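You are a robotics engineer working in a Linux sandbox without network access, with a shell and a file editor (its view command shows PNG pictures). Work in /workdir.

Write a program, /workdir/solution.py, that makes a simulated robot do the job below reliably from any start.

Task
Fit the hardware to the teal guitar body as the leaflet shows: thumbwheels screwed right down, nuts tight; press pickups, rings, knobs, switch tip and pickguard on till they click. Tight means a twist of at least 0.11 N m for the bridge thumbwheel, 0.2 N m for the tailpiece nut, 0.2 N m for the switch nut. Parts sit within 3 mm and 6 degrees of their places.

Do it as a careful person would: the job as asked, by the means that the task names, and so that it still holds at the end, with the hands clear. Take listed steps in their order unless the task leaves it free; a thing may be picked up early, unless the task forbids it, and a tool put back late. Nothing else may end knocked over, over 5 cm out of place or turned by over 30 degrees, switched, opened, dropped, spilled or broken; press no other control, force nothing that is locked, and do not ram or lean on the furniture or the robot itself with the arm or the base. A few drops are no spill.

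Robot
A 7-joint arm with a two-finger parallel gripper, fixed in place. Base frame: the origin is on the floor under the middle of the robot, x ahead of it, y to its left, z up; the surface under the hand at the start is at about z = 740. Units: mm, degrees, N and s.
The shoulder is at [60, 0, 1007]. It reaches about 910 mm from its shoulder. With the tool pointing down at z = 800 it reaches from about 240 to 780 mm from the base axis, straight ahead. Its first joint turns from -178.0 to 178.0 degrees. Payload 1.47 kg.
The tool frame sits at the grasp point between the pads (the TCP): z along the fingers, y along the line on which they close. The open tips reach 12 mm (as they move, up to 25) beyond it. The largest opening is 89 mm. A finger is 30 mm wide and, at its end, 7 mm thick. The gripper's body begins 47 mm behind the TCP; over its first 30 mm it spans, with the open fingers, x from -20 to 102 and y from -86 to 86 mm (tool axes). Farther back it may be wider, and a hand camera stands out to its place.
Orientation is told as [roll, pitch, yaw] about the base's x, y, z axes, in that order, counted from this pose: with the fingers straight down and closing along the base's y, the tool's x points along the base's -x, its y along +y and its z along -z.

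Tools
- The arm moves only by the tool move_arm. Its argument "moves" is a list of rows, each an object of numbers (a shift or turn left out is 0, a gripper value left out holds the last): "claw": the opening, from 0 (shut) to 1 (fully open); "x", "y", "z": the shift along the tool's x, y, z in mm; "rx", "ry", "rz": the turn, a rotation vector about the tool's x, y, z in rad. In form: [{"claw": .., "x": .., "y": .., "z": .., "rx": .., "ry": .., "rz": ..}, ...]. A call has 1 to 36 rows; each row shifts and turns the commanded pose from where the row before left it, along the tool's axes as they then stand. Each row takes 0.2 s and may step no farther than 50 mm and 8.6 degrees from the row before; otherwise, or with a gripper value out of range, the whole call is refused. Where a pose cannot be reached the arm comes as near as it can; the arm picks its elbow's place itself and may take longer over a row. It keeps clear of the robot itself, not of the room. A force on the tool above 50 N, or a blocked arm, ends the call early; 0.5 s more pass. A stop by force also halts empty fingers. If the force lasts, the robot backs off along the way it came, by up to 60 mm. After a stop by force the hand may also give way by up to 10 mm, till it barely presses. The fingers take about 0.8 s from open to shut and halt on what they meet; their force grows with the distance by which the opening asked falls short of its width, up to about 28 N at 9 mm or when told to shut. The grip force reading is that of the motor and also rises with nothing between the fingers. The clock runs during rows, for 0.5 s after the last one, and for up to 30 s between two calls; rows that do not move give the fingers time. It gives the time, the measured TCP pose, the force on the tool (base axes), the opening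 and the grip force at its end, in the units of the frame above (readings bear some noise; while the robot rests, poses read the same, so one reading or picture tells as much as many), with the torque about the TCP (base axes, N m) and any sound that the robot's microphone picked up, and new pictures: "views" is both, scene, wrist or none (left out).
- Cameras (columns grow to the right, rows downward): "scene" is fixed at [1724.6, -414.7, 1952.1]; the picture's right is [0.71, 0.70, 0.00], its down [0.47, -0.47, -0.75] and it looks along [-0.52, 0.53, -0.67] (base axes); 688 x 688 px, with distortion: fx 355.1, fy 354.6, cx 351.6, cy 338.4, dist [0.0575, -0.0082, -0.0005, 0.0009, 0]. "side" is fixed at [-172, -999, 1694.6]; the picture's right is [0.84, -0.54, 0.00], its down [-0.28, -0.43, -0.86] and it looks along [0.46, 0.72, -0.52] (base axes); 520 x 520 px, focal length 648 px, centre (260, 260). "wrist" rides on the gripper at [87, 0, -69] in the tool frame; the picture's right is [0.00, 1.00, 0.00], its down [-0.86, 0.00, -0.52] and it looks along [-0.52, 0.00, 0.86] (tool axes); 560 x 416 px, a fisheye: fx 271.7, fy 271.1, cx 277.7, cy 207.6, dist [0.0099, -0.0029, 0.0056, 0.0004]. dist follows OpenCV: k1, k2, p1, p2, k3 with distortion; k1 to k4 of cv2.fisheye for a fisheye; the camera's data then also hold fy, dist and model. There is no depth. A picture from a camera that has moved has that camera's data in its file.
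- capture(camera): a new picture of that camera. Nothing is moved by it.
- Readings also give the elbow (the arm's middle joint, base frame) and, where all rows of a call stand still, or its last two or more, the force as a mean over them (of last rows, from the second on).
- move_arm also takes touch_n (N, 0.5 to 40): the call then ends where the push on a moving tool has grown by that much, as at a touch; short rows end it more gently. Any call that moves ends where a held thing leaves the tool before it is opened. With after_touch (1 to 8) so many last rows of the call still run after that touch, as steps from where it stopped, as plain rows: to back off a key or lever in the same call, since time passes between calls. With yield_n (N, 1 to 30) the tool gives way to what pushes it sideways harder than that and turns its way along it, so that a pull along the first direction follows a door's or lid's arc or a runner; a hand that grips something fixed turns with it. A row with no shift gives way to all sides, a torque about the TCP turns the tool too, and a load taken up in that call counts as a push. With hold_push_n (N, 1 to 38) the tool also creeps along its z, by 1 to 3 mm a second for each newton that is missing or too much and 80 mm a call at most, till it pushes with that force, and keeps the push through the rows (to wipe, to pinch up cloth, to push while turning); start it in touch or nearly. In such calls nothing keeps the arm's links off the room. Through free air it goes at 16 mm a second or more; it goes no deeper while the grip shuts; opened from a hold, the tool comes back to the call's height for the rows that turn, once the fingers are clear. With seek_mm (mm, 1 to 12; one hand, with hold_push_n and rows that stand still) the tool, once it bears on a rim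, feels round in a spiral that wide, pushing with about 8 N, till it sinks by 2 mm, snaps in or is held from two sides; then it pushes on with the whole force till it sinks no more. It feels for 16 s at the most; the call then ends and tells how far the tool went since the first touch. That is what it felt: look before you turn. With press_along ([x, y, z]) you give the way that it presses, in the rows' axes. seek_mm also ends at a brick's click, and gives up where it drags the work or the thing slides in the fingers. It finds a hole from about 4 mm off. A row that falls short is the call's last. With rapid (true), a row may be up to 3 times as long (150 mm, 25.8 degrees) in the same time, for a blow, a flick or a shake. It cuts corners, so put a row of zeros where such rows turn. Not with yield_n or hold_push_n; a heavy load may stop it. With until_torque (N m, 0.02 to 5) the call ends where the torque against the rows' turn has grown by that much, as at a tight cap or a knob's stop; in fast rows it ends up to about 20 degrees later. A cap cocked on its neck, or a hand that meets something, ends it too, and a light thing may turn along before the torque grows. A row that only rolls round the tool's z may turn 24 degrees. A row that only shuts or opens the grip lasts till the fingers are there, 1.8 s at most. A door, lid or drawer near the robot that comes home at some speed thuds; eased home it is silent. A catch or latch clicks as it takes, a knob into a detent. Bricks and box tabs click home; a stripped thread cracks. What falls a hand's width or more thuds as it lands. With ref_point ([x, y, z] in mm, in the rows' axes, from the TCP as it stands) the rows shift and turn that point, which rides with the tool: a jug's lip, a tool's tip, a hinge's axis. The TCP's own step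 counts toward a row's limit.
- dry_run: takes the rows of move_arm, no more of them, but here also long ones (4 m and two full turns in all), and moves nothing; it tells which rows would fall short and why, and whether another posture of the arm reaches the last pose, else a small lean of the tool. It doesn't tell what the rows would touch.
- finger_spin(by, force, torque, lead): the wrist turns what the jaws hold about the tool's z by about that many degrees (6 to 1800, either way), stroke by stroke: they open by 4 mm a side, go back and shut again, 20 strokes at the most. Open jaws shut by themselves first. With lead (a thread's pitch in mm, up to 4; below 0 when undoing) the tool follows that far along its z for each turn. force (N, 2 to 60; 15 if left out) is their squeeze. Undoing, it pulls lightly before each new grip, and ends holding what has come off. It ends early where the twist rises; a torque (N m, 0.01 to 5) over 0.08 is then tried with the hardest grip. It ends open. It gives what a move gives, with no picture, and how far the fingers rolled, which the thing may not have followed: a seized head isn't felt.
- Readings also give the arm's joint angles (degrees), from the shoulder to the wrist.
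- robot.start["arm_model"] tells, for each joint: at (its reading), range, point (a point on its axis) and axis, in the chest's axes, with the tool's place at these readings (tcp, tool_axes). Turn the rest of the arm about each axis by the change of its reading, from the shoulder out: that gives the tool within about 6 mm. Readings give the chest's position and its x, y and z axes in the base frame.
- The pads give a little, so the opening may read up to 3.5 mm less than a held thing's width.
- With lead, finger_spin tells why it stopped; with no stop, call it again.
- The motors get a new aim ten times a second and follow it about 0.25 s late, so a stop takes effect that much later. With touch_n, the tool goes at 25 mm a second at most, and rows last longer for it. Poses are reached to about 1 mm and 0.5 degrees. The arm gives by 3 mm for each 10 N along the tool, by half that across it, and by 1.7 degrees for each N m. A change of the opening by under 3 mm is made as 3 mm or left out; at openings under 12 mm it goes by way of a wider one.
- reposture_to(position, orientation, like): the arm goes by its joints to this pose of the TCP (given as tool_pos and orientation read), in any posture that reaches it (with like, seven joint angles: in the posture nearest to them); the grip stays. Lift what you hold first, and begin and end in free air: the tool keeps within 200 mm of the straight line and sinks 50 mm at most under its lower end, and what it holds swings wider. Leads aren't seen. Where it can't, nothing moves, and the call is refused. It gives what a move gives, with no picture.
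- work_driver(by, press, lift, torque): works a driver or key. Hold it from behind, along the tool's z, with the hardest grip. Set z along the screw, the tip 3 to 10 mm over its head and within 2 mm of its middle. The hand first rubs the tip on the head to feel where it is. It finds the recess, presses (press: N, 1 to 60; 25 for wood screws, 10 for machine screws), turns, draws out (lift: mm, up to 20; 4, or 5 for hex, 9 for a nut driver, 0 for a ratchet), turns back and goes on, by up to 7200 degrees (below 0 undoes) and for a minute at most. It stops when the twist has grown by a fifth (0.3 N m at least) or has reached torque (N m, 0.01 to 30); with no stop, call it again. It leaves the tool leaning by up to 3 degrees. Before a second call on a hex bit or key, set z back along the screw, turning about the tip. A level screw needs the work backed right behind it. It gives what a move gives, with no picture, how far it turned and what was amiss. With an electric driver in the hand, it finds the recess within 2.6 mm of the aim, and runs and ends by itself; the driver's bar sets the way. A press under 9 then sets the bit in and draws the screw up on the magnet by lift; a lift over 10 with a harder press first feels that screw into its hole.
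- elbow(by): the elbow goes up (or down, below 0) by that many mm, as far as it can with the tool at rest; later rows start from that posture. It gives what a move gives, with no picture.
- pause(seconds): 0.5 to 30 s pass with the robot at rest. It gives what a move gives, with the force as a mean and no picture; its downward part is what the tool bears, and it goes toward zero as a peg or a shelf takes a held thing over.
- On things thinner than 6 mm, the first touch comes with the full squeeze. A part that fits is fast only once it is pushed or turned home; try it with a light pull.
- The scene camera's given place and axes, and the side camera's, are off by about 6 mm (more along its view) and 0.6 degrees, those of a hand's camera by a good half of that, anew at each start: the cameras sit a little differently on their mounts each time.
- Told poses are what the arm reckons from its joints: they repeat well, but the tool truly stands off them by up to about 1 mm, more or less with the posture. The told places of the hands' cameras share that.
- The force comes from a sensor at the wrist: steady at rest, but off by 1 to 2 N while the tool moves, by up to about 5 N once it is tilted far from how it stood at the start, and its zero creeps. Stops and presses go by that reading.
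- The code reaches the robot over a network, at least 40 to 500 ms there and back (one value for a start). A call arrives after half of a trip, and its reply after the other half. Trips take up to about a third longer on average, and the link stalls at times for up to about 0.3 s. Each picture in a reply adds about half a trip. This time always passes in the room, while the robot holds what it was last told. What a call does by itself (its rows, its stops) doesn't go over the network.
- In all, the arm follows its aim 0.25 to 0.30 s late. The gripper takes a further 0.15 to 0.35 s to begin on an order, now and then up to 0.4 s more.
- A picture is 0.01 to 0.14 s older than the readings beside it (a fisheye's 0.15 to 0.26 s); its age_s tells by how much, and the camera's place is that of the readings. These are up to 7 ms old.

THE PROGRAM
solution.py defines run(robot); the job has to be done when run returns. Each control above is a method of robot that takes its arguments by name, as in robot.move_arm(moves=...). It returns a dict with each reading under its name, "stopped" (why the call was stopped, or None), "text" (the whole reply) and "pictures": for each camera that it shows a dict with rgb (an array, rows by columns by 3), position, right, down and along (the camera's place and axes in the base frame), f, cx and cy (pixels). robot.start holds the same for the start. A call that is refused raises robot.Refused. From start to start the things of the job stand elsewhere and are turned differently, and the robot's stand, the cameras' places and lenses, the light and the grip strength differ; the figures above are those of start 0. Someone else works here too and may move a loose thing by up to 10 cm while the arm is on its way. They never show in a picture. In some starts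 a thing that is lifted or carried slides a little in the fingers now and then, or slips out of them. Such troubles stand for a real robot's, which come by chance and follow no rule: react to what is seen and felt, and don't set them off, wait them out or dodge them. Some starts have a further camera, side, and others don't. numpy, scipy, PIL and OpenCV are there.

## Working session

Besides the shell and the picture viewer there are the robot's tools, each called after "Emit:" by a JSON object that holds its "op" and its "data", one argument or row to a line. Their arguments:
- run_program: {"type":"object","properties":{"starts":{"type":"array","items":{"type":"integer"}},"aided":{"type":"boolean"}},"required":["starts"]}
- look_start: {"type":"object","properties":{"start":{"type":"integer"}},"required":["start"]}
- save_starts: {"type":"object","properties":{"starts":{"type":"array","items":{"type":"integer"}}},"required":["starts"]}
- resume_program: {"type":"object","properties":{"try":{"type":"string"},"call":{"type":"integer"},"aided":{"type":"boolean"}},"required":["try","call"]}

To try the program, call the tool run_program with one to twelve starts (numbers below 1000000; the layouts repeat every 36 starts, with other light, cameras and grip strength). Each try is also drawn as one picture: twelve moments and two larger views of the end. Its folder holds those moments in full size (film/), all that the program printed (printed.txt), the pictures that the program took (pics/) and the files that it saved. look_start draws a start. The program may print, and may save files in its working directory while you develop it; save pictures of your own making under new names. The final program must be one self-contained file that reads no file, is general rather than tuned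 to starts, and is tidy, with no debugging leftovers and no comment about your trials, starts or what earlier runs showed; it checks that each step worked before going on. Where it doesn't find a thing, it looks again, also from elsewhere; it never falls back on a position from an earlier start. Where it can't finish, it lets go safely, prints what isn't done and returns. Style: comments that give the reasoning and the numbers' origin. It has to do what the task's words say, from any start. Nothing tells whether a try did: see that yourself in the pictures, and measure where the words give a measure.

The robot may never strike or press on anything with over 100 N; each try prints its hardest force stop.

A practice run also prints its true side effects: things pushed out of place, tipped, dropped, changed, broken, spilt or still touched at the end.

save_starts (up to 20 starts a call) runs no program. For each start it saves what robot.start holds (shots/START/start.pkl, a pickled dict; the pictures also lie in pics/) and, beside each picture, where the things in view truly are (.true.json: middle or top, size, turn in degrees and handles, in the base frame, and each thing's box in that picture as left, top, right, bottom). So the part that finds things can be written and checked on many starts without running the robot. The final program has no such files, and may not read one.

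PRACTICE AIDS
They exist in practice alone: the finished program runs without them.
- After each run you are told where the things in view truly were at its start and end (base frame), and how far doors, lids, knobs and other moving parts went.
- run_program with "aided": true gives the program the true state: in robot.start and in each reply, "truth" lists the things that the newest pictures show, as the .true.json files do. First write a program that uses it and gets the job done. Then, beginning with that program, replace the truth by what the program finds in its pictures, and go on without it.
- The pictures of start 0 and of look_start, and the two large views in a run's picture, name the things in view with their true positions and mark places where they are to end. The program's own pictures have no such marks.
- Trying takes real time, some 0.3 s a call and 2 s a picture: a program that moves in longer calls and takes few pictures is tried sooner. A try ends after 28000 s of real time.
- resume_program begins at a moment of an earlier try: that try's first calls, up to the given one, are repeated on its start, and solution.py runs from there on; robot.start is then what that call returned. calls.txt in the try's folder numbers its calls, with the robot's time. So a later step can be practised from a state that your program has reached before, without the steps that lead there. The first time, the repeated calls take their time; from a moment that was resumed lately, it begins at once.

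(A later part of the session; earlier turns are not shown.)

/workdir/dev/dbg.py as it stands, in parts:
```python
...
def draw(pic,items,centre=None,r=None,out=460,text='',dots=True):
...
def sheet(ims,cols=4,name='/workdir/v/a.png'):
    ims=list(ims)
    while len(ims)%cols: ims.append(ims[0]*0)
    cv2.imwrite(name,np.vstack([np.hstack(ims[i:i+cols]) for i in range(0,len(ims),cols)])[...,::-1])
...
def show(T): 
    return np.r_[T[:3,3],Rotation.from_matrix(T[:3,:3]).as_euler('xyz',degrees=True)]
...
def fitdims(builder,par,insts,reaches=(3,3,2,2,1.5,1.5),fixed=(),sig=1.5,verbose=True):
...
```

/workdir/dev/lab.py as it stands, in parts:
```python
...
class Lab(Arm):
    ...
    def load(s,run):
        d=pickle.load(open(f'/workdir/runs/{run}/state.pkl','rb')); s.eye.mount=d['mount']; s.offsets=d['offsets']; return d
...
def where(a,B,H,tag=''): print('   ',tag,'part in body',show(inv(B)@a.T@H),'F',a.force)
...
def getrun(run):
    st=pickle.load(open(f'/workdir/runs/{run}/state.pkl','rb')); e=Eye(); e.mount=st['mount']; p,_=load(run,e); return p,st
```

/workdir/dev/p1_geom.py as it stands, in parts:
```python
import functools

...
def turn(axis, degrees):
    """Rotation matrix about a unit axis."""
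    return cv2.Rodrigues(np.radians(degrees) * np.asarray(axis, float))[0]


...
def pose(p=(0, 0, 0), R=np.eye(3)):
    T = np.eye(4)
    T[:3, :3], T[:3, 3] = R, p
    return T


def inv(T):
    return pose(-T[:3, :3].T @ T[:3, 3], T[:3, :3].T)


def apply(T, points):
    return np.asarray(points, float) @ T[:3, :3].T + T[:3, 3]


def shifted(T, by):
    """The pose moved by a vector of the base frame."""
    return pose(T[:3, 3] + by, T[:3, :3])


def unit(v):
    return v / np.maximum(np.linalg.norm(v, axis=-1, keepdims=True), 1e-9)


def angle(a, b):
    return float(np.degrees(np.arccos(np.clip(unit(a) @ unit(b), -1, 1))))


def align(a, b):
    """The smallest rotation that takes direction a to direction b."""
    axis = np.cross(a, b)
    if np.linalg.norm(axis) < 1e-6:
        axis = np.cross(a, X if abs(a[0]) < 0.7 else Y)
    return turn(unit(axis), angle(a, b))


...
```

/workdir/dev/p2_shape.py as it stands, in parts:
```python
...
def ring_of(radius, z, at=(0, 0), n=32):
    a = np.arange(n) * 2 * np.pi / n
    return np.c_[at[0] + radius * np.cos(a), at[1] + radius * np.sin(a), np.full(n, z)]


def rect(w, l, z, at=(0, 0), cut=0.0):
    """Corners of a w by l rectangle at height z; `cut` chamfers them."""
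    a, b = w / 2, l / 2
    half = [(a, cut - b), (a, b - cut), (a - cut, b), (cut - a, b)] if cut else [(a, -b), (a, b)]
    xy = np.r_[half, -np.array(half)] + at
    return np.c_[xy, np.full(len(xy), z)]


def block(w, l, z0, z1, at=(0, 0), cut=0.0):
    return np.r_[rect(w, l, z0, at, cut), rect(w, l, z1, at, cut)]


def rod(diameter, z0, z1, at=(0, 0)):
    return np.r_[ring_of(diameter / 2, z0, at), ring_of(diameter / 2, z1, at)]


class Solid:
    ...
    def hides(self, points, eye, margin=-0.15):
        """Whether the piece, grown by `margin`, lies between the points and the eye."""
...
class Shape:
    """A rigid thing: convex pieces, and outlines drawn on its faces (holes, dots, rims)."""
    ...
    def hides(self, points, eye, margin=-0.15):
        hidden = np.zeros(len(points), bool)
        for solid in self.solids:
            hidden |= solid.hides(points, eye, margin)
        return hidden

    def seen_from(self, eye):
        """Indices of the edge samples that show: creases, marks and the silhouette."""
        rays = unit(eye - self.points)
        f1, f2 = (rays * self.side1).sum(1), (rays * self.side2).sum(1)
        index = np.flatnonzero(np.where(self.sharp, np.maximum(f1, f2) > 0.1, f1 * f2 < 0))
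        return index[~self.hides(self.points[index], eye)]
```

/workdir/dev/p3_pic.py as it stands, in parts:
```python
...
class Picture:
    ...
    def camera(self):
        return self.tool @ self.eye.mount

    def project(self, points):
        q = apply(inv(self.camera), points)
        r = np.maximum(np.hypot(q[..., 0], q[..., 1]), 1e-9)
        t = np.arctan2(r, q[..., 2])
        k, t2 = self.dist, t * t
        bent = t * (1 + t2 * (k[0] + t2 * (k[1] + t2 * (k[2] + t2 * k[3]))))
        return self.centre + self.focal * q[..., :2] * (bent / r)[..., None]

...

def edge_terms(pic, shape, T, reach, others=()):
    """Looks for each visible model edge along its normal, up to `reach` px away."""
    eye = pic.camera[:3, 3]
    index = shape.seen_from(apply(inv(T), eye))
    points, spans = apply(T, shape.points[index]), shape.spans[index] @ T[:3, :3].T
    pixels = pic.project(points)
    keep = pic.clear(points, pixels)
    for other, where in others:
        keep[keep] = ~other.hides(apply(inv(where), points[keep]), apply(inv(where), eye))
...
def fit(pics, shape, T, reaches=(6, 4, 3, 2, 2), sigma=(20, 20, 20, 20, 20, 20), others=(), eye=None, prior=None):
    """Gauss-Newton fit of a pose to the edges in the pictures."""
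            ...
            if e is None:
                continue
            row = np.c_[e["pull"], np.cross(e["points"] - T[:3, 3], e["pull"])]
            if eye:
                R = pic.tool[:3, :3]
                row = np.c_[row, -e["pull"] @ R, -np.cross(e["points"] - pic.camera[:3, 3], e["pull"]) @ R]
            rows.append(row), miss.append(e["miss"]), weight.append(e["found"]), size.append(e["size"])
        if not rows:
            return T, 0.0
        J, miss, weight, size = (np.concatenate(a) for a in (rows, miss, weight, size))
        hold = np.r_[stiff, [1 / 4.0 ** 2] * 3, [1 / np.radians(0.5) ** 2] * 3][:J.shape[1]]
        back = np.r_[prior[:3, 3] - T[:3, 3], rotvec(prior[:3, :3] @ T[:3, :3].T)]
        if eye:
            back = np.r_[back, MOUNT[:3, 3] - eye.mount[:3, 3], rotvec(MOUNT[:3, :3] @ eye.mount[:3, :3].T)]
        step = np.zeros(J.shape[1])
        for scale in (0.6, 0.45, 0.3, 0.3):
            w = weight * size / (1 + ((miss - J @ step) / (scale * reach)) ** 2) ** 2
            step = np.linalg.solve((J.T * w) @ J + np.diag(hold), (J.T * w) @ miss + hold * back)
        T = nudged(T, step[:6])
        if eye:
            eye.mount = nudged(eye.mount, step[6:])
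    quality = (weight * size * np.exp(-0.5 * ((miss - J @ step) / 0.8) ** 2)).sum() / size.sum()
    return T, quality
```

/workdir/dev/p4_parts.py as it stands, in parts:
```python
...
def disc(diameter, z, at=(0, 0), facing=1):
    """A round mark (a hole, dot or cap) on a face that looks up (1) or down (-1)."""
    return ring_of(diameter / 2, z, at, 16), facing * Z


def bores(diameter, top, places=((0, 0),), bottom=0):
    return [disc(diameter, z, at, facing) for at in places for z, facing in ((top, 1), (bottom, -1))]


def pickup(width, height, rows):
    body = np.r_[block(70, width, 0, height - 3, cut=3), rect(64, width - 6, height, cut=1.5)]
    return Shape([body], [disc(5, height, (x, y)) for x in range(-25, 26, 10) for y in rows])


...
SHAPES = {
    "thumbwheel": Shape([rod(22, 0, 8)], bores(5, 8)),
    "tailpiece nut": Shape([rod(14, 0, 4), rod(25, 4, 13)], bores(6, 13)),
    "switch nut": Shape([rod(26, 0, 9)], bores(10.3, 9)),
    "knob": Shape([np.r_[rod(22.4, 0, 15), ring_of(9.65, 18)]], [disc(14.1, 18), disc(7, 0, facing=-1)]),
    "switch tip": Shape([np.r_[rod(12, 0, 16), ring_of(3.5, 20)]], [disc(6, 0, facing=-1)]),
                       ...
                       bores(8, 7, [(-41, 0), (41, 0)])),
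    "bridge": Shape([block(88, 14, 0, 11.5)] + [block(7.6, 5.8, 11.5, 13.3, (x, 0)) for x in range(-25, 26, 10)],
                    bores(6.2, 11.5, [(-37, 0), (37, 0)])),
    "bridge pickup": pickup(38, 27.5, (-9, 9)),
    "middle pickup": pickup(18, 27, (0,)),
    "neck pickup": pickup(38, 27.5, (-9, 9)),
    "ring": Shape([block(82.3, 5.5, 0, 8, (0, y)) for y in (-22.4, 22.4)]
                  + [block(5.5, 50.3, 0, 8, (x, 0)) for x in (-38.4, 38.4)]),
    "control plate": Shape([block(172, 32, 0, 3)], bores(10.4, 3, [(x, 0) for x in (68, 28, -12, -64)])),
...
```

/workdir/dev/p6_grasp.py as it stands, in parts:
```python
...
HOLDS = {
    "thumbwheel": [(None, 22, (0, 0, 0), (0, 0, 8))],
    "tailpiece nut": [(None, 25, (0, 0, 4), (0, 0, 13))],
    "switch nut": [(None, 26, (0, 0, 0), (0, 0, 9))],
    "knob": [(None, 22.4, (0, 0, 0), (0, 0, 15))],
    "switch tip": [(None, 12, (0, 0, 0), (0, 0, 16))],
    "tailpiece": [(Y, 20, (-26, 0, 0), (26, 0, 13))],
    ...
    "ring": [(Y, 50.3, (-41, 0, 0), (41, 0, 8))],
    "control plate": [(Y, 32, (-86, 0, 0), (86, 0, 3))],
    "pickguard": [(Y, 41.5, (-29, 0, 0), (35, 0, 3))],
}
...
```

```bash
cd /workdir/dev; cat > p7_find.py <<'EOF'
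from p6_grasp import *

# How a part may lie: turns about its own x (the long axis, or a diameter) from upright.
RESTS = {"thumbwheel": (0, 20, 40, 65, 90), "switch nut": (0, 20, 40, 65, 90),
         "tailpiece nut": (0, 20, 40, 65, 90, 115, 155, 180), "knob": (0, 20, 40, 70, 90, 110, 155, 180),
         "switch tip": (0, 70, 90, 110, 180), "ring": (0, 12), "control plate": (0,), "pickguard": (0, 180)}
ROUND = ("thumbwheel", "switch nut", "tailpiece nut", "knob", "switch tip")


@functools.lru_cache(None)
def lies(kind):
    """Orientations to try, so close together that no corner moves by over 4.5 mm between two."""
    radius = np.linalg.norm(SHAPES[kind].points[:, :2], axis=1).max()
    found = []
    for tilt in RESTS.get(kind, (0, 15, 90, 180)):
        count = 16 * np.sin(np.radians(tilt)) + 1 if kind in ROUND else 2 * np.pi * radius / 4.5
        half = kind not in ROUND + ("control plate", "pickguard") and tilt % 180 == 0
        yaws = np.linspace(0, 180 if half else 360, int(count / (1 + half)), endpoint=False)
        found += [turn(Z, yaw) @ turn(X, tilt) for yaw in yaws]
    return found


def grain(pic):
    """Edge direction at each pixel as a complex number of twice the angle; it averages to 0 on clutter."""
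    g = cv2.Sobel(pic.soft, -1, 1, 0, scale=1 / 8) + 1j * cv2.Sobel(pic.soft, -1, 0, 1, scale=1 / 8)
    field = (g * g).sum(2) / ((np.abs(g) ** 2).sum(2) + 0.45 ** 2)
    blurred = cv2.GaussianBlur(np.dstack([field.real, field.imag]).astype(np.float32), (0, 0), 1.0)
    return blurred[..., 0] + 1j * blurred[..., 1]


def search(pics, kind, spot, floors, radius=8, keep=8, turns=None):
    """Fits of a part that lies near a spot, best first: (quality, pose)."""
    shape = SHAPES[kind]
    middle = (shape.points.min(0) + shape.points.max(0)) / 2
    steps = np.arange(-radius, radius + 0.1, 2.0)
    shifts = np.stack(np.meshgrid(steps, steps, np.subtract(floors, floors[0])), -1).reshape(-1, 3)
    centre = np.r_[spot[:2], floors[0] + 8]
    views = [(pic, pic.grain.ravel(), pic.camera[:3, 3], np.round(pic.project(centre + shifts) - pic.project(centre)) @ (1, 560)) for pic in pics]
    seeds = []
    for R in turns or lies(kind):
        T = pose(np.r_[spot[:2] - (R @ middle)[:2], floors[0] - (shape.points @ R[2]).min()], R)
        score = 0
        for pic, field, eye, moved in views:
            index = shape.facing(apply(inv(T), eye))
            index = index[::len(index) // 70 + 1]
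            points = apply(T, shape.points[index])
            pixels, ahead = pic.project(np.stack([points, points + 0.1 * shape.spans[index] @ R.T]))
            along = unit(ahead - pixels) @ (1, 1j)
            at = (np.round(pixels) @ (1, 560))[None] + moved[:, None]
            score = score - (field.take(at.astype(int), mode="clip") @ np.conj(along ** 2).astype(np.complex64)).real / len(index)
        seeds.append((score.max(), shifted(T, shifts[score.argmax()])))
    seeds.sort(key=lambda seed: -seed[0])
    fits = [fit(pics, shape, T, (4, 3, 2, 2), (4, 4, 4, 10, 10, 10))[::-1] for _, T in seeds[:keep]]
    return sorted(fits, key=lambda f: -f[0])
EOF
python - <<'EOF'
import re
s=open('/workdir/dev/p2_shape.py').read()
old=s[s.index('    def seen_from'):]
new='''    def facing(self, eye):
        """Indices of the edge samples that face the eye: creases, marks and the silhouette."""
        rays = unit(eye - self.points)
        f1, f2 = (rays * self.side1).sum(1), (rays * self.side2).sum(1)
        return np.flatnonzero(np.where(self.sharp, np.maximum(f1, f2) > 0.1, f1 * f2 < 0))

    def seen_from(self, eye):
        index = self.facing(eye)
        return index[~self.hides(self.points[index], eye)]
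'''
open('/workdir/dev/p2_shape.py','w').write(s.replace(old,new))
EOF
cat > /tmp/t4.py <<'EOF'
import os; os.environ['OMP_NUM_THREADS']=os.environ['OPENBLAS_NUM_THREADS']='1'
import sys; sys.path.insert(0,'/workdir/dev')
from lab import *
from p7_find import *
cv2.setNumThreads(1)
K={'guitar bridge':'bridge','bridge thumbwheel':'thumbwheel','pickup ring':'ring','dome knob':'knob'}
def one(run):
    pics,st=getrun(run); out=[]
    for t in st['things'][1:]:
        P=[p for p in pics if p.tag==(t['name'],tuple(t['centre']))]
        if not P: continue
        for p in P: p.grain=grain(p)
        kind=K.get(t['name'],t['name']); t0=time.time()
        f=search(P,kind,np.array(t['centre'],float)+(3,-2,0),{'control plate':(756,),'pickguard':(760,)}.get(kind,(740,744,748)))
        s=SHAPES[kind]; mid=(s.points.min(0)+s.points.max(0))/2; q,T=f[0]
        rival=max([0]+[g[0] for g in f if angle(g[1][:3,2],T[:3,2])>30])
        out.append(dict(run=run,t=t,kind=kind,q=q,T=T,err=apply(T,mid)-t['centre'],tilt=angle(T[:3,2],Z),rival=rival,time=time.time()-t0))
    return out
if __name__=='__main__':
    import multiprocessing as mp,glob
    R=sum(mp.Pool(2).map(one,sorted(os.path.basename(r) for r in glob.glob('/workdir/runs/015_*'))),[])
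    pickle.dump(R,open('/tmp/close.pkl','wb'))
    for k in SHAPES:
        r=[x for x in R if x['kind']==k]
        print(k,len(r),'q',np.percentile([x['q'] for x in r],[0,50,100]),'err',np.median([x['err'] for x in r],0),'t %.1f'%np.mean([x['time'] for x in r]))
        for x in r:
            tt=x['t'].get('tilt',0); sym=k in('thumbwheel','switch nut')
            if (k!='pickguard' and np.abs(x['err']).max()>1.6) or abs(x['tilt']-tt)>4 or x['rival']>.85*x['q']: print('    ',x['run'][-3:],x['t']['centre'],'err',x['err'],'tilt %d/%.0f q %.2f rival %.2f'%(tt,x['tilt'],x['q'],x['rival']))
EOF
time python /tmp/t4.py
```

```text
thumbwheel 24 q [0.57 0.75 0.82] err [-0.27  0.37  0.03] t 0.1
     361 [524.0, 372.0, 749.0] err [-0.05 -0.53  0.19] tilt 28/22 q 0.65 rival 0.00
     362 [485.0, 365.0, 752.0] err [-0.73 -0.32  0.8 ] tilt 0/8 q 0.60 rival 0.50
     364 [485.0, 315.0, 752.0] err [ 0.06 -1.66 -0.18] tilt 0/1 q 0.77 rival 0.39
tailpiece nut 24 q [0.38 0.74 0.8 ] err [-0.18  0.35  0.82] t 0.1
     360 [635.0, 477.0, 746.0] err [-0.52  2.06  0.9 ] tilt 0/1 q 0.74 rival 0.45
     363 [660.0, 278.0, 754.0] err [-0.74  0.11  1.04] tilt 0/5 q 0.75 rival 0.46
     364 [627.0, 429.0, 746.0] err [ 0.53 -1.91  0.47] tilt 0/3 q 0.74 rival 0.45
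     364 [591.0, 315.0, 754.0] err [ 0.22 -1.61  0.13] tilt 0/1 q 0.78 rival 0.32
     367 [718.0, 377.0, 752.0] err [ 1.11 -2.51 -0.18] tilt 90/154 q 0.38 rival 0.35
switch nut 12 q [0.41 0.56 0.65] err [-0.17  0.59  0.22] t 0.1
     360 [485.0, 303.0, 752.0] err [-0.62  0.9   0.38] tilt 0/7 q 0.41 rival 0.31
     367 [506.0, 203.0, 751.0] err [-0.16  0.71 -0.41] tilt 31/35 q 0.56 rival 0.45
     368 [470.0, 321.0, 752.0] err [ 1.07 -0.53 -0.01] tilt 0/5 q 0.55 rival 0.44
knob 16 q [0.51 0.7  0.83] err [-0.14  0.29  0.59] t 0.1
     364 [545.0, 402.0, 757.0] err [ 0.3  -1.6   0.74] tilt 0/1 q 0.73 rival 0.45
     367 [606.0, 378.0, 751.0] err [-0.1  -0.32  0.72] tilt 89/100 q 0.60 rival 0.55
     368 [365.0, 404.0, 749.0] err [0.39 0.03 0.51] tilt 0/0 q 0.74 rival 0.64
     369 [411.0, 201.0, 749.0] err [-0.01  1.3   0.24] tilt 0/2 q 0.67 rival 0.57
     370 [494.0, 432.0, 751.0] err [-0.75  0.1  -0.43] tilt 90/89 q 0.60 rival 0.53
     371 [370.0, 324.0, 749.0] err [-0.46  0.61  0.35] tilt 0/1 q 0.75 rival 0.65
switch tip 12 q [0.59 0.67 0.73] err [-0.49  0.38  0.71] t 0.1
     360 [625.0, 308.0, 754.0] err [-0.51  1.35  1.64] tilt 90/87 q 0.64 rival 0.51
     365 [713.0, 401.0, 754.0] err [-0.67  1.61  0.22] tilt 90/89 q 0.67 rival 0.51
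     367 [682.0, 224.0, 754.0] err [0.51 0.33 0.66] tilt 90/88 q 0.63 rival 0.60
tailpiece 12 q [0.53 0.63 0.75] err [-0.26  0.31  0.16] t 0.3
     362 [672.0, 357.0, 756.0] err [-0.33 -0.34  0.65] tilt 0/0 q 0.53 rival 0.48
     363 [720.0, 330.0, 756.0] err [-0.73  0.43  0.32] tilt 0/0 q 0.60 rival 0.55
     364 [670.0, 280.0, 756.0] err [-0.23 -1.84 -0.31] tilt 0/0 q 0.64 rival 0.54
     365 [720.0, 280.0, 756.0] err [-0.19  0.97  0.07] tilt 0/0 q 0.75 rival 0.66
     366 [651.0, 243.0, 756.0] err [0.63 0.22 0.16] tilt 0/0 q 0.60 rival 0.51
     369 [670.0, 230.0, 756.0] err [-0.34  1.52  0.25] tilt 0/0 q 0.66 rival 0.58
     370 [670.0, 280.0, 756.0] err [-0.29  0.4   0.37] tilt 0/1 q 0.65 rival 0.57
bridge 12 q [0.63 0.77 0.85] err [-0.21  0.36 -0.47] t 0.3
     361 [648.0, 257.0, 755.0] err [-0.2  -0.77 -1.95] tilt 0/180 q 0.81 rival 0.77
     364 [633.0, 355.0, 755.0] err [ 0.21 -1.74 -1.08] tilt 0/0 q 0.77 rival 0.37
     365 [652.0, 196.0, 747.0] err [-0.59  1.91  0.17] tilt 90/89 q 0.64 rival 0.54
     371 [643.0, 342.0, 755.0] err [-0.3   0.26 -3.11] tilt 0/179 q 0.85 rival 0.80
bridge pickup 12 q [0.46 0.55 0.7 ] err [ 0.05 -0.08  0.89] t 0.3
     362 [420.0, -281.0, 753.0] err [-0.3   0.02 -2.62] tilt 0/179 q 0.56 rival 0.53
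     363 [562.0, -315.0, 761.0] err [-0.56 -0.14  1.23] tilt 0/2 q 0.50 rival 0.46
     364 [512.0, -365.0, 761.0] err [-1.58 -2.13  0.98] tilt 0/3 q 0.52 rival 0.52
     365 [472.0, -345.0, 753.0] err [ 0.71 -0.03 -2.1 ] tilt 0/178 q 0.70 rival 0.62
     366 [427.0, -350.0, 753.0] err [ 0.55  0.02 -2.37] tilt 0/178 q 0.70 rival 0.62
     367 [473.0, -309.0, 753.0] err [ 0.54  0.38 -2.62] tilt 0/178 q 0.62 rival 0.57
     368 [428.0, -213.0, 757.0] err [ 0.5  -0.37  0.8 ] tilt 14/13 q 0.58 rival 0.57
     369 [507.0, -340.0, 761.0] err [0.2  0.55 1.51] tilt 0/2 q 0.51 rival 0.49
     370 [512.0, -365.0, 761.0] err [-0.09 -0.12  1.18] tilt 0/2 q 0.52 rival 0.48
     371 [457.0, -408.0, 761.0] err [-0.07 -0.24 -2.81] tilt 12/170 q 0.63 rival 0.60
middle pickup 12 q [0.46 0.54 0.74] err [-0.04  0.16 -0.1 ] t 0.2
     360 [497.0, -235.0, 757.0] err [-0.67  1.78 -0.03] tilt 90/84 q 0.51 rival 0.44
     361 [516.0, -309.0, 756.0] err [-0.14  0.49 -1.23] tilt 95/88 q 0.56 rival 0.48
     362 [488.0, -247.0, 757.0] err [-1.38 -0.86  0.02] tilt 90/86 q 0.50 rival 0.44
     363 [476.0, -294.0, 749.0] err [0.06 0.99 0.33] tilt 90/88 q 0.53 rival 0.48
     364 [447.0, -297.0, 753.0] err [-1.25 -0.79 -1.32] tilt 112/104 q 0.56 rival 0.47
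     365 [492.0, -280.0, 754.0] err [ 0.59  1.89 -0.42] tilt 92/86 q 0.58 rival 0.51
     366 [512.0, -305.0, 761.0] err [ 0.12  0.02 -1.43] tilt 0/180 q 0.74 rival 0.59
     367 [471.0, -408.0, 749.0] err [ 0.24 -0.34  0.73] tilt 90/93 q 0.46 rival 0.45
     368 [499.0, -301.0, 757.0] err [ 0.55 -1.53 -0.18] tilt 90/85 q 0.60 rival 0.60
     370 [452.0, -270.0, 755.0] err [-0.38  0.3  -0.57] tilt 73/101 q 0.52 rival 0.46
neck pickup 12 q [0.51 0.59 0.68] err [ 0.1   0.08 -1.85] t 0.3
     360 [339.0, -305.0, 753.0] err [ 0.1   1.89 -1.71] tilt 0/179 q 0.51 rival 0.50
     362 [512.0, -387.0, 761.0] err [-0.44  0.1  -2.66] tilt 0/179 q 0.56 rival 0.52
     363 [430.0, -400.0, 753.0] err [ 0.45  0.59 -1.99] tilt 0/178 q 0.64 rival 0.62
     364 [502.0, -466.0, 761.0] err [-1.49 -0.98 -0.04] tilt 0/1 q 0.62 rival 0.60
     365 [564.0, -408.0, 761.0] err [ 0.14  0.57 -3.09] tilt 0/179 q 0.68 rival 0.64
     367 [526.0, -491.0, 761.0] err [ 1.06  0.32 -3.18] tilt 0/179 q 0.58 rival 0.54
     368 [478.0, -403.0, 761.0] err [ 0.43 -0.66  0.69] tilt 0/0 q 0.60 rival 0.60
     369 [394.0, -399.0, 753.0] err [ 0.41  0.28 -2.37] tilt 0/178 q 0.56 rival 0.54
     370 [319.0, -319.0, 753.0] err [0.09 0.07 0.79] tilt 0/0 q 0.60 rival 0.59
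     371 [476.0, -499.0, 761.0] err [-0.32 -0.13 -2.96] tilt 0/178 q 0.67 rival 0.66
ring 24 q [0.63 0.69 0.77] err [-0.08  0.18  0.65] t 0.3
     364 [586.0, -284.0, 752.0] err [-1.26 -1.64  0.72] tilt 0/1 q 0.63 rival 0.00
control plate 12 q [0.7  0.76 0.81] err [-0.26  0.09  0.92] t 0.2
     362 [718.0, 365.0, 757.0] err [-0.48 -0.73  1.75] tilt 0/3 q 0.70 rival 0.00
     364 [718.0, 315.0, 757.0] err [-0.02 -1.93  0.57] tilt 0/0 q 0.78 rival 0.00
pickguard 12 q [0.63 0.72 0.77] err [-0.43 -2.22  0.7 ] t 0.2
real	0m25.501s
user	0m47.701s
sys	0m1.639s
```

```bash
cd /workdir/dev; cat > /tmp/t5.py <<'EOF'
import sys; sys.path.insert(0,'/workdir/dev')
from lab import *
R=pickle.load(open('/tmp/close.pkl','rb')); ims=[]
for run,kind in (('361','neck pickup'),('365','bridge pickup'),('366','middle pickup'),('370','middle pickup'),('367','tailpiece nut'),('367','switch tip')):
    x=[x for x in R if x['run'].endswith(run) and x['kind']==kind][0]; pics,st=getrun(x['run']); t=x['t']
    for p in [p for p in pics if p.tag==(t['name'],tuple(t['centre']))]:
        ims.append(draw(p,[(SHAPES[kind],x['T'])],centre=t['centre'],r=70 if 'pickup' in kind else 35,out=300,dots=False))
sheet(ims,6)
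EOF
python /tmp/t5.py
```

```text
(no output)
```

View /workdir/v/a.png

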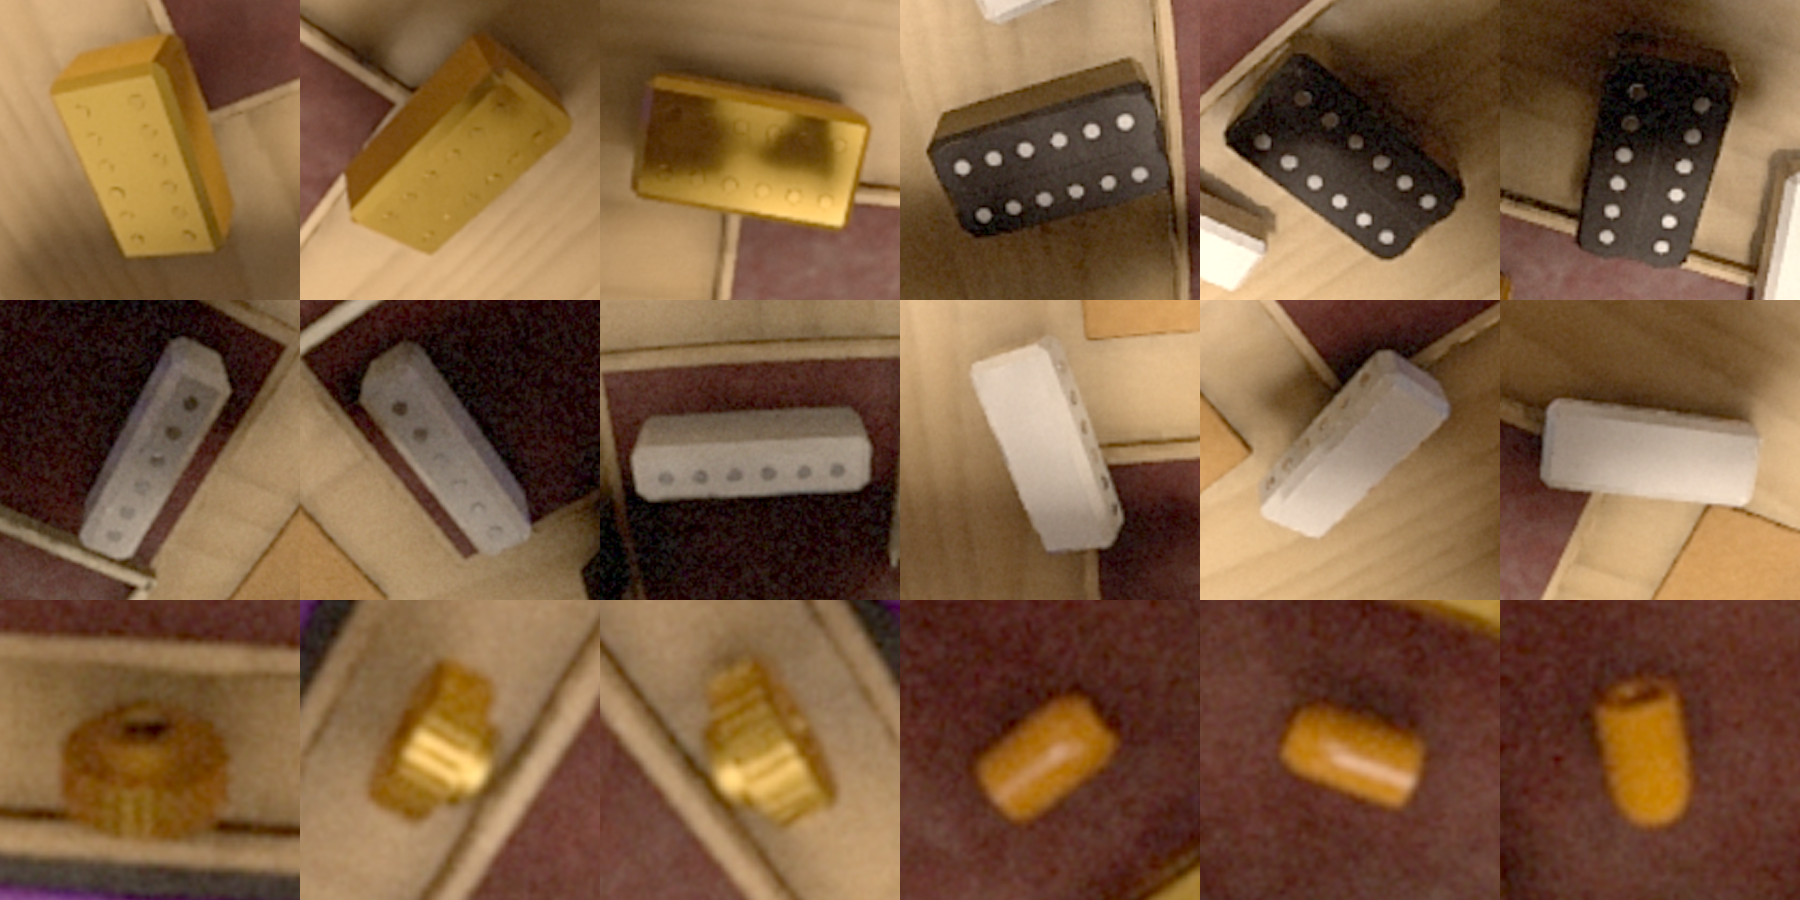

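```bash
cd /workdir/dev; cat > /tmp/t6.py <<'EOF'
import sys; sys.path.insert(0,'/workdir/dev')
from lab import *
R=pickle.load(open('/tmp/close.pkl','rb'))
runs={}
for r in sorted({x['run'] for x in R}):
    e=Eye(); st=pickle.load(open(f'/workdir/runs/{r}/state.pkl','rb')); e.mount=st['mount']
    runs[r]=(e,[c for c in pickle.load(open(f'/workdir/runs/{r}/pics.pkl','rb')) if not isinstance(c['tag'],str)])
def insts(kind,H,flip=True):
    out=[]
    for x in R:
        if x['kind']!=kind: continue
        t=x['t']; tt=t.get('tilt',0); T=x['T'].copy()
        if x['tilt']>150 and tt<30: T=T@pose((0,0,H),turn(X,180)); T[2,3]+=2
        elif abs(x['tilt']-tt)>15: continue
        if tt==0: T[:3,:3]=align(T[:3,2],Z)@T[:3,:3]; T[2,3]=740 if t['foot_top_z'][0]<744 else 748
        e,cs=runs[x['run']]
        out.append([[Picture(c,c['width'],e) for c in cs if c['tag']==(t['name'],tuple(t['centre']))],T,(5,5,.1,.1,.1,5) if tt==0 else (3,3,3,5,5,5)])
    return out
def pk(rows):
    def b(L,W,c,H,bi,bh,d,r,dz,p):
        body=np.r_[block(L,W,0,H-bh,cut=c),rect(L-2*bi,W-2*bi,H,cut=max(c-.6*bi,.1))] if bi else block(L,W,0,H,cut=c)
        return Shape([body],[disc(d,H+dz,(x*p,y*r)) for x in np.arange(-2.5,3) for y in rows])
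    return b
if __name__=='__main__':
  for kind,rows,W in (('neck pickup',(-1,1),38),('bridge pickup',(-1,1),38),('middle pickup',(0,),18)):
    for bi in (0,1.5):
        I=insts(kind,27); print(kind,bi,len(I),end=' ')
        fitdims(pk(rows),dict(L=70,W=W,c=2.5,H=26.5,bi=bi,bh=1.5,d=4.5,r=9,dz=.3,p=10),I,fixed=('bi','bh') if not bi else (),reaches=(4,3,3,2,2,1.5,1.5))
  print('wheel',end=' '); fitdims(lambda D,H,b:Shape([rod(D,0,H)],bores(b,H)),dict(D=22,H=8,b=5),insts('thumbwheel',8))
  print('snut',end=' '); fitdims(lambda D,H,b:Shape([rod(D,0,H)],bores(b,H)),dict(D=26,H=9,b=10.3),insts('switch nut',9))
  print('tnut',end=' '); fitdims(lambda D,H,b,h:Shape([rod(14,0,h),rod(D,h,H)],bores(b,H)),dict(D=25,H=13,b=6,h=4),insts('tailpiece nut',13))
  print('knob',end=' '); fitdims(lambda D,H,h,r,c,D2:Shape([np.r_[ring_of(D/2,0),ring_of(D2/2,h),ring_of(r,H)]],[disc(c,H)]),dict(D=22.4,D2=22.4,H=18,h=15,r=9.65,c=14.1),insts('knob',18))
  print('tip',end=' '); fitdims(lambda D,H,h,r,c:Shape([np.r_[rod(D,0,h),ring_of(r,H)]],[disc(c,0,facing=-1)]),dict(D=12,H=20,h=16,r=3.5,c=6),insts('switch tip',20))
  print('ring',end=' '); fitdims(lambda L,W,t,H,z:Shape([block(L,t,z,H,(0,s*(W-t)/2)) for s in(1,-1)]+[block(t,W,z,H,(s*(L-t)/2,0)) for s in (1,-1)]),dict(L=82.3,W=50.3,t=5.5,H=9,z=1),insts('ring',8))
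  print('bridge',end=' '); fitdims(lambda L,W,H,h,a,b,d:Shape([block(L,W,0,H)] + [block(a,b,H,h,(x, 0)) for x in range(-25, 26, 10)],bores(d,H,[(-37, 0), (37, 0)])),dict(L=88,W=14,H=11.5,h=13.3,a=7.6,b=5.8,d=6.2),insts('bridge',13.3))
EOF
time python /tmp/t6.py
```

```text
neck pickup 0 12 L=70.00(0.05) W=37.90(0.04) c=3.05(0.06) H=23.76(0.06) d=5.50(0.04) r=8.98(0.03) dz=3.48(0.07) p=9.98(0.02) q=0.79
neck pickup 1.5 12 L=69.93(0.05) W=37.97(0.04) c=2.91(0.05) H=27.26(0.05) bi=2.90(0.02) bh=3.44(0.07) d=5.50(0.04) r=8.97(0.03) dz=0.04(0.07) p=9.98(0.02) q=0.81
bridge pickup 0 12 L=69.60(0.06) W=37.77(0.04) c=2.99(0.06) H=23.71(0.06) d=4.86(0.03) r=9.01(0.02) dz=3.73(0.06) p=10.01(0.01) q=0.82
bridge pickup 1.5 12 L=68.88(0.07) W=36.18(0.07) c=2.04(0.07) H=27.01(0.06) bi=0.68(0.04) bh=1.43(0.13) d=4.85(0.03) r=9.02(0.02) dz=0.48(0.06) p=10.01(0.01) q=0.81
middle pickup 0 11 L=70.25(0.07) W=12.05(0.09) c=0.02(0.05) H=27.38(0.04) d=4.40(0.16) r=9.00(1.50) dz=0.92(0.08) p=9.92(0.06) q=0.83
middle pickup 1.5 11 L=70.10(0.07) W=17.92(0.10) c=2.88(0.07) H=27.06(0.04) bi=3.98(0.09) bh=2.53(0.05) d=4.55(0.15) r=9.00(1.50) dz=-0.01(0.09) p=9.96(0.06) q=0.74
wheel D=21.97(0.03) H=8.03(0.05) b=4.49(0.09) q=0.87
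snut D=25.81(0.06) H=8.64(0.09) b=10.69(0.12) q=0.80
tnut D=24.85(0.04) H=13.21(0.05) b=5.70(0.07) h=4.54(0.13) q=0.84
knob D=21.34(0.08) D2=22.15(0.12) H=18.55(0.06) h=13.25(0.41) r=9.58(0.03) c=14.64(0.06) q=0.86
tip D=12.06(0.07) H=20.03(0.09) h=16.52(0.14) r=3.51(0.14) c=11.20(0.37) q=0.83
ring L=82.37(0.02) W=50.48(0.02) t=5.63(0.01) H=8.46(0.03) z=1.66(0.04) q=0.83
bridge L=87.92(0.07) W=14.25(0.03) H=10.95(0.04) h=12.69(0.05) a=7.83(0.05) b=5.93(0.05) d=5.99(0.07) q=0.84
real	0m13.630s
user	0m22.280s
sys	0m0.812s
```

```bash
cd /workdir/dev; python - <<'EOF'
s=open('p3_pic.py').read()
s=s.replace("""            return T, 0.0
""","""            return Fit(T, 0.0, 0.0)
""")
s=s.replace("""    quality = (weight * size * np.exp(-0.5 * ((miss - J @ step) / 0.8) ** 2)).sum() / size.sum()
    return T, quality
""","""    quality = (weight * size * np.exp(-0.5 * ((miss - J @ step) / 0.8) ** 2)).sum() / size.sum()
    return Fit(T, quality, (quality - 0.25) * size.sum())
""")
s=s.replace('''def edge_terms(''','''Fit = collections.namedtuple("Fit", "T quality evidence")


def edge_terms(''')
open('p3_pic.py','w').write(s)
s=open('p1_geom.py').read().replace('import functools','import collections\nimport functools'); open('p1_geom.py','w').write(s)
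s=open('p4_parts.py').read()
s=s.replace('''def pickup(width, height, rows):
    body = np.r_[block(70, width, 0, height - 3, cut=3), rect(64, width - 6, height, cut=1.5)]
    return Shape([body], [disc(5, height, (x, y)) for x in range(-25, 26, 10) for y in rows])
''','''def pickup(width, bevel, rows, dot):
    body = np.r_[block(70, width, 0, 24, cut=3), rect(70 - 2 * bevel, width - 2 * bevel, 27, cut=3 - 0.6 * bevel)]
    return Shape([body], [disc(dot, 27.2, (x, y)) for x in range(-25, 26, 10) for y in rows])
''')
s=s.replace('"bridge pickup": pickup(38, 27.5, (-9, 9))','"bridge pickup": pickup(38, 1.2, (-9, 9), 4.9)').replace('pickup(18, 27, (0,))','pickup(18, 3, (0,), 4.6)').replace('"neck pickup": pickup(38, 27.5, (-9, 9))','"neck pickup": pickup(38, 3, (-9, 9), 5.5)')
s=s.replace('Shape([rod(22, 0, 8)], bores(5, 8))','Shape([rod(22, 0, 8)], bores(4.7, 8))').replace('Shape([rod(14, 0, 4), rod(25, 4, 13)], bores(6, 13))','Shape([rod(14, 0, 4.5), rod(25, 4.5, 13.1)], bores(5.8, 13.1))').replace('Shape([rod(26, 0, 9)], bores(10.3, 9))','Shape([rod(25.9, 0, 8.8)], bores(10.5, 8.8))')
s=s.replace('np.r_[rod(22.4, 0, 15), ring_of(9.65, 18)]], [disc(14.1, 18), disc(7, 0, facing=-1)]','np.r_[rod(22, 0, 14), ring_of(9.6, 18.3)]], [disc(14.6, 18.5), disc(7, 0, facing=-1)]')
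s=s.replace('[block(88, 14, 0, 11.5)] + [block(7.6, 5.8, 11.5, 13.3, (x, 0))','[block(88, 14.1, 0, 11)] + [block(7.8, 5.9, 11, 13, (x, 0))').replace('bores(6.2, 11.5, [(-37','bores(6, 11, [(-37')
s=s.replace('''Shape([block(82.3, 5.5, 0, 8, (0, y)) for y in (-22.4, 22.4)]
                  + [block(5.5, 50.3, 0, 8, (x, 0)) for x in (-38.4, 38.4)])''','''Shape([block(82.3, 5.6, 1, 8.5, (0, y)) for y in (-22.4, 22.4)]
                  + [block(5.6, 50.4, 1, 8.5, (x, 0)) for x in (-38.35, 38.35)])''')
open('p4_parts.py','w').write(s)
s=open('p7_find.py').read()
s=s.replace('''    fits = [fit(pics, shape, T, (4, 3, 2, 2), (4, 4, 4, 10, 10, 10))[::-1] for _, T in seeds[:keep]]
    return sorted(fits, key=lambda f: -f[0])''','''    fits = [fit(pics, shape, T, (4, 3, 2, 2), (4, 4, 4, 10, 10, 10)) for _, T in seeds[:keep]]
    return sorted(fits, key=lambda f: -f.evidence)''')
s=s.replace(".real / len(index)",".real * np.linalg.norm(shape.spans[full], axis=1).sum() ** 0.5 / len(index)").replace("index = shape.facing(apply(inv(T), eye))\n            index = index[::len(index) // 70 + 1]","full = shape.facing(apply(inv(T), eye))\n            index = full[::len(full) // 70 + 1]")
open('p7_find.py','w').write(s)
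s=open('/tmp/t4.py').read()
s=s.replace("q,T=f[0]","T,q,ev=f[0]").replace("max([0]+[g[0] for g in f if angle(g[1][:3,2],T[:3,2])>30])","max([0]+[g.evidence for g in f if angle(g.T[:3,2],T[:3,2])>30])/ev").replace("x['rival']>.85*x['q']","x['rival']>.8").replace("max()>1.6","max()>2.3").replace("-tt)>4","-tt)>7")
open('/tmp/t4.py','w').write(s)
EOF
python /tmp/t4.py
```

```text
thumbwheel 24 q [0.56 0.75 0.82] err [-0.26  0.34  0.04] t 0.1
     362 [485.0, 365.0, 752.0] err [-0.72 -0.32  0.81] tilt 0/8 q 0.61 rival 0.64
tailpiece nut 24 q [0.38 0.74 0.79] err [-0.18  0.38  0.69] t 0.1
     367 [718.0, 377.0, 752.0] err [ 0.95 -2.26  0.26] tilt 90/155 q 0.38 rival 0.79
switch nut 12 q [0.42 0.57 0.66] err [-0.19  0.53  0.38] t 0.1
knob 16 q [0.55 0.75 0.83] err [-0.14  0.25  0.49] t 0.1
     367 [606.0, 378.0, 751.0] err [-0.1  -0.09  0.54] tilt 89/99 q 0.61 rival 0.97
     370 [494.0, 432.0, 751.0] err [-0.57  1.74  0.13] tilt 90/89 q 0.61 rival 0.94
switch tip 12 q [0.59 0.67 0.73] err [-0.48  0.38  0.71] t 0.1
tailpiece 12 q [0.53 0.63 0.75] err [-0.26  0.32  0.16] t 0.3
bridge 12 q [0.64 0.77 0.83] err [-0.21  0.34 -0.19] t 0.3
bridge pickup 12 q [0.53 0.6  0.67] err [-0.02  0.19  1.04] t 0.3
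middle pickup 12 q [0.46 0.53 0.61] err [-0.06  0.33  0.15] t 0.2
     361 [516.0, -309.0, 756.0] err [-0.09  0.57 -1.21] tilt 95/88 q 0.56 rival 0.92
     362 [488.0, -247.0, 757.0] err [-1.52 -0.84  0.03] tilt 90/85 q 0.50 rival 0.99
     363 [476.0, -294.0, 749.0] err [-0.02  0.95  0.32] tilt 90/88 q 0.53 rival 0.87
     364 [447.0, -297.0, 753.0] err [-1.35 -0.78 -1.35] tilt 112/104 q 0.55 rival 0.85
     367 [471.0, -408.0, 749.0] err [ 0.17 -0.4   0.65] tilt 90/91 q 0.46 rival 0.95
     368 [499.0, -301.0, 757.0] err [ 0.53 -1.64 -0.23] tilt 90/85 q 0.61 rival 0.94
     370 [452.0, -270.0, 755.0] err [-0.47  0.25 -0.5 ] tilt 73/101 q 0.52 rival 0.66
     371 [444.0, -325.0, 754.0] err [-0.83  0.4   0.27] tilt 83/94 q 0.50 rival 0.87
neck pickup 12 q [0.51 0.58 0.66] err [0.09 0.16 0.9 ] t 0.3
ring 24 q [0.63 0.71 0.79] err [-0.09  0.18  0.85] t 0.3
control plate 12 q [0.7  0.76 0.81] err [-0.26  0.09  0.92] t 0.3
pickguard 12 q [0.63 0.72 0.77] err [-0.43 -2.22  0.7 ] t 0.2
```

```bash
cd /workdir/dev; cat > /tmp/t5.py <<'EOF'
import sys; sys.path.insert(0,'/workdir/dev')
from lab import *
R=pickle.load(open('/tmp/close.pkl','rb')); ims=[]
for run,kind in (('370','middle pickup'),('362','middle pickup'),('367','middle pickup'),('367','knob')):
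    x=[x for x in R if x['run'].endswith(run) and x['kind']==kind][0]; pics,st=getrun(x['run']); t=x['t']; print(t)
    for p in [p for p in pics if p.tag==(t['name'],tuple(t['centre']))]:
        ims.append(draw(p,[(SHAPES[kind],x['T'])],centre=t['centre'],r=65 if 'pickup' in kind else 35,out=300,dots=True))
sheet(ims,6)
EOF
python /tmp/t5.py
```

```text
{'name': 'middle pickup', 'centre': [452.0, -270.0, 755.0], 'size': [18.0, 70.0, 27.0], 'yaw': 180.0, 'tilt': 73, 'foot_top_z': [740.0, 770.0]}
{'name': 'middle pickup', 'centre': [488.0, -247.0, 757.0], 'size': [18.0, 70.0, 27.0], 'yaw': 111.0, 'tilt': 90, 'foot_top_z': [748.0, 766.0]}
{'name': 'middle pickup', 'centre': [471.0, -408.0, 749.0], 'size': [18.0, 70.0, 27.0], 'yaw': 80.0, 'tilt': 90, 'foot_top_z': [740.0, 758.0]}
{'name': 'dome knob', 'centre': [606.0, 378.0, 751.0], 'size': [22.0, 22.0, 18.0], 'yaw': 1.0, 'tilt': 89, 'foot_top_z': [738.0, 764.0]}
```

View /workdir/v/a.png

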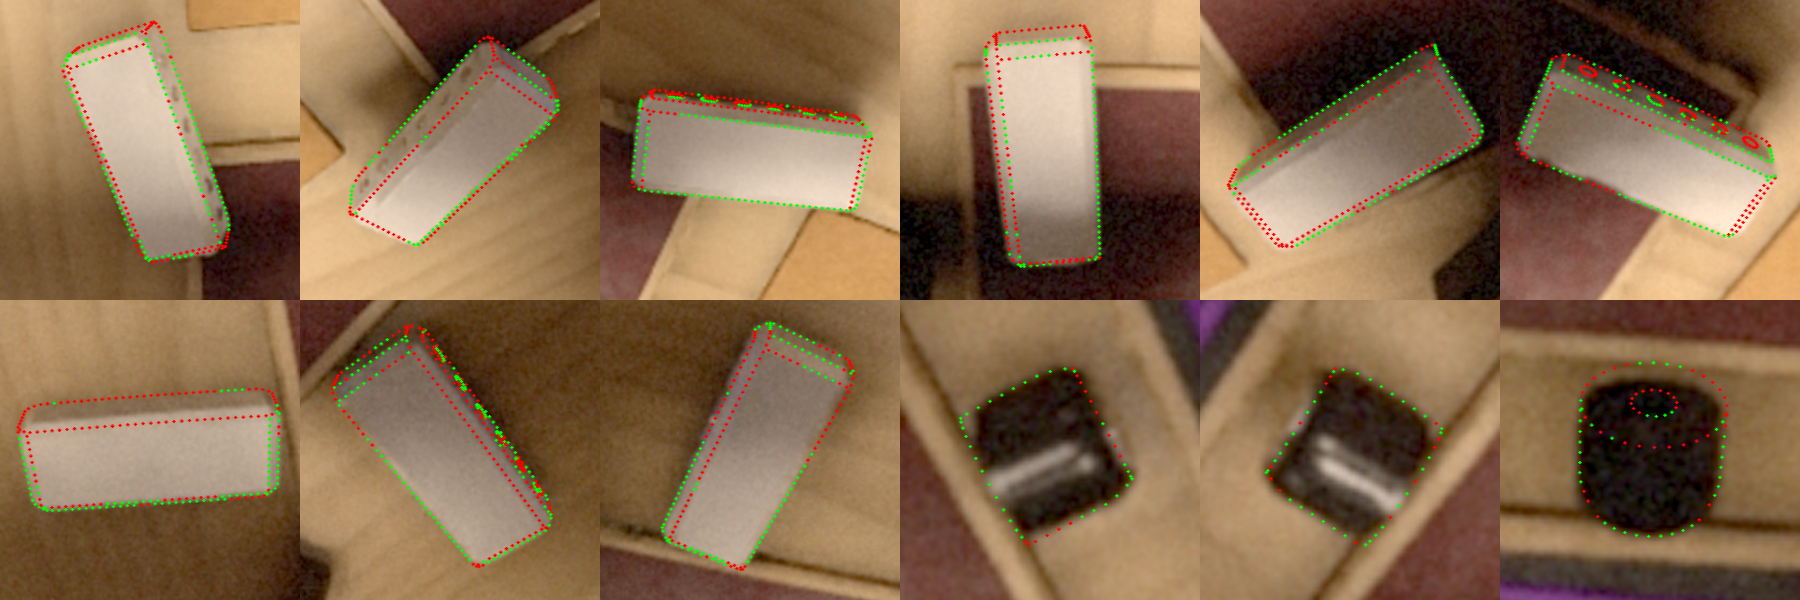

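```bash
cd /workdir/dev; cat > /tmp/t7.py <<'EOF'
import sys; sys.path.insert(0,'/tmp')
from t6 import *
def pk(rows):
    def b(L,W,c,H,bi,bh,li,lh,d,dz):
        body=np.r_[block(L,W,lh,H-bh,cut=c),rect(L-2*bi,W-2*bi,H,cut=.05),rect(L-2*li,W-2*li,0,cut=.05)]
        return Shape([body],[disc(d,H+dz,(x*10,y*9)) for x in np.arange(-2.5,3) for y in rows])
    return b
for kind,rows,W in (('neck pickup',(-1,1),38),('bridge pickup',(-1,1),38),('middle pickup',(0,),18)):
    I=insts(kind,27); print(kind,len(I),end=' ')
    fitdims(pk(rows),dict(L=70,W=W,c=3,H=27,bi=3,bh=3,li=2.5,lh=2.5,d=4.8,dz=.3),I,reaches=(4,3,3,2,2,1.5,1.5))
I=insts('knob',18)
for c0 in (1,2.5):
  print('knob',end=' '); fitdims(lambda D,H,h,r,c,dz:Shape([np.r_[rod(D,0,h),ring_of(r,H)],rod(c,H,H+dz)]),dict(D=22,H=17,h=17-c0,r=11-c0,c=14.1,dz=1.2),I)
I=[i for i in I if abs(i[1][2,2])<.5]
print('knob side',len(I),end=' '); fitdims(lambda D,H,h,r,c,dz:Shape([np.r_[rod(D,0,h),ring_of(r,H)],rod(c,H,H+dz)]),dict(D=22,H=17,h=15.5,r=9.6,c=14.1,dz=1.2),I)
x=[x for x in R if x['run'].endswith('367') and x['kind']=='tailpiece nut'][0]; t=x['t']; e,cs=runs[x['run']]
P=[Picture(c,c['width'],e) for c in cs if c['tag']==(t['name'],tuple(t['centre']))]; ims=[]
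for s in (90,-90):
    Rr=turn(X,s); f=fit(P,SHAPES['tailpiece nut'],pose(np.array(t['centre'])-Rr@(0,0,6.5),Rr),(4,3,2,2),(4,4,4,10,10,10)); print(show(f.T),f[1:])
    ims+=[draw(p,[(SHAPES['tailpiece nut'],f.T)],centre=t['centre'],r=30,out=260) for p in P]
sheet(ims,6)
EOF
python /tmp/t7.py
```

```text
neck pickup 12 L=70.04(0.04) W=38.08(0.04) c=3.15(0.06) H=27.59(0.05) bi=2.95(0.02) bh=3.35(0.07) li=2.53(1.10) lh=3.62(0.12) d=5.51(0.04) dz=0.04(0.06) q=0.85
bridge pickup 12 L=69.97(0.09) W=37.77(0.10) c=3.07(0.09) H=27.46(0.06) bi=1.47(0.05) bh=3.90(0.22) li=2.50(1.50) lh=3.26(0.17) d=4.86(0.03) dz=0.45(0.06) q=0.83
middle pickup 11 L=70.30(0.06) W=18.48(0.07) c=3.08(0.05) H=27.41(0.04) bi=3.29(0.07) bh=3.07(0.05) li=3.19(0.07) lh=3.11(0.05) d=4.00(0.19) dz=0.97(0.08) q=0.81
knob D=21.54(0.07) H=18.26(0.07) h=14.49(0.33) r=9.63(0.03) c=14.30(0.05) dz=0.61(0.09) q=0.86
knob D=21.84(0.05) H=18.72(0.06) h=15.24(0.09) r=7.20(0.03) c=14.39(0.05) dz=0.01(0.08) q=0.86
knob side 2 D=21.80(0.18) H=17.86(0.16) h=14.86(0.23) r=8.63(0.27) c=14.91(0.71) dz=0.12(0.18) q=0.80
[718.67 383.09 751.13  84.28  -0.39  -0.37] (np.float64(0.3392060315326881), np.float64(15.88123288379759))
[718.31 371.77 752.4  -90.13  -0.71  -0.47] (np.float64(0.5989977967614563), np.float64(74.00914925118549))
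```

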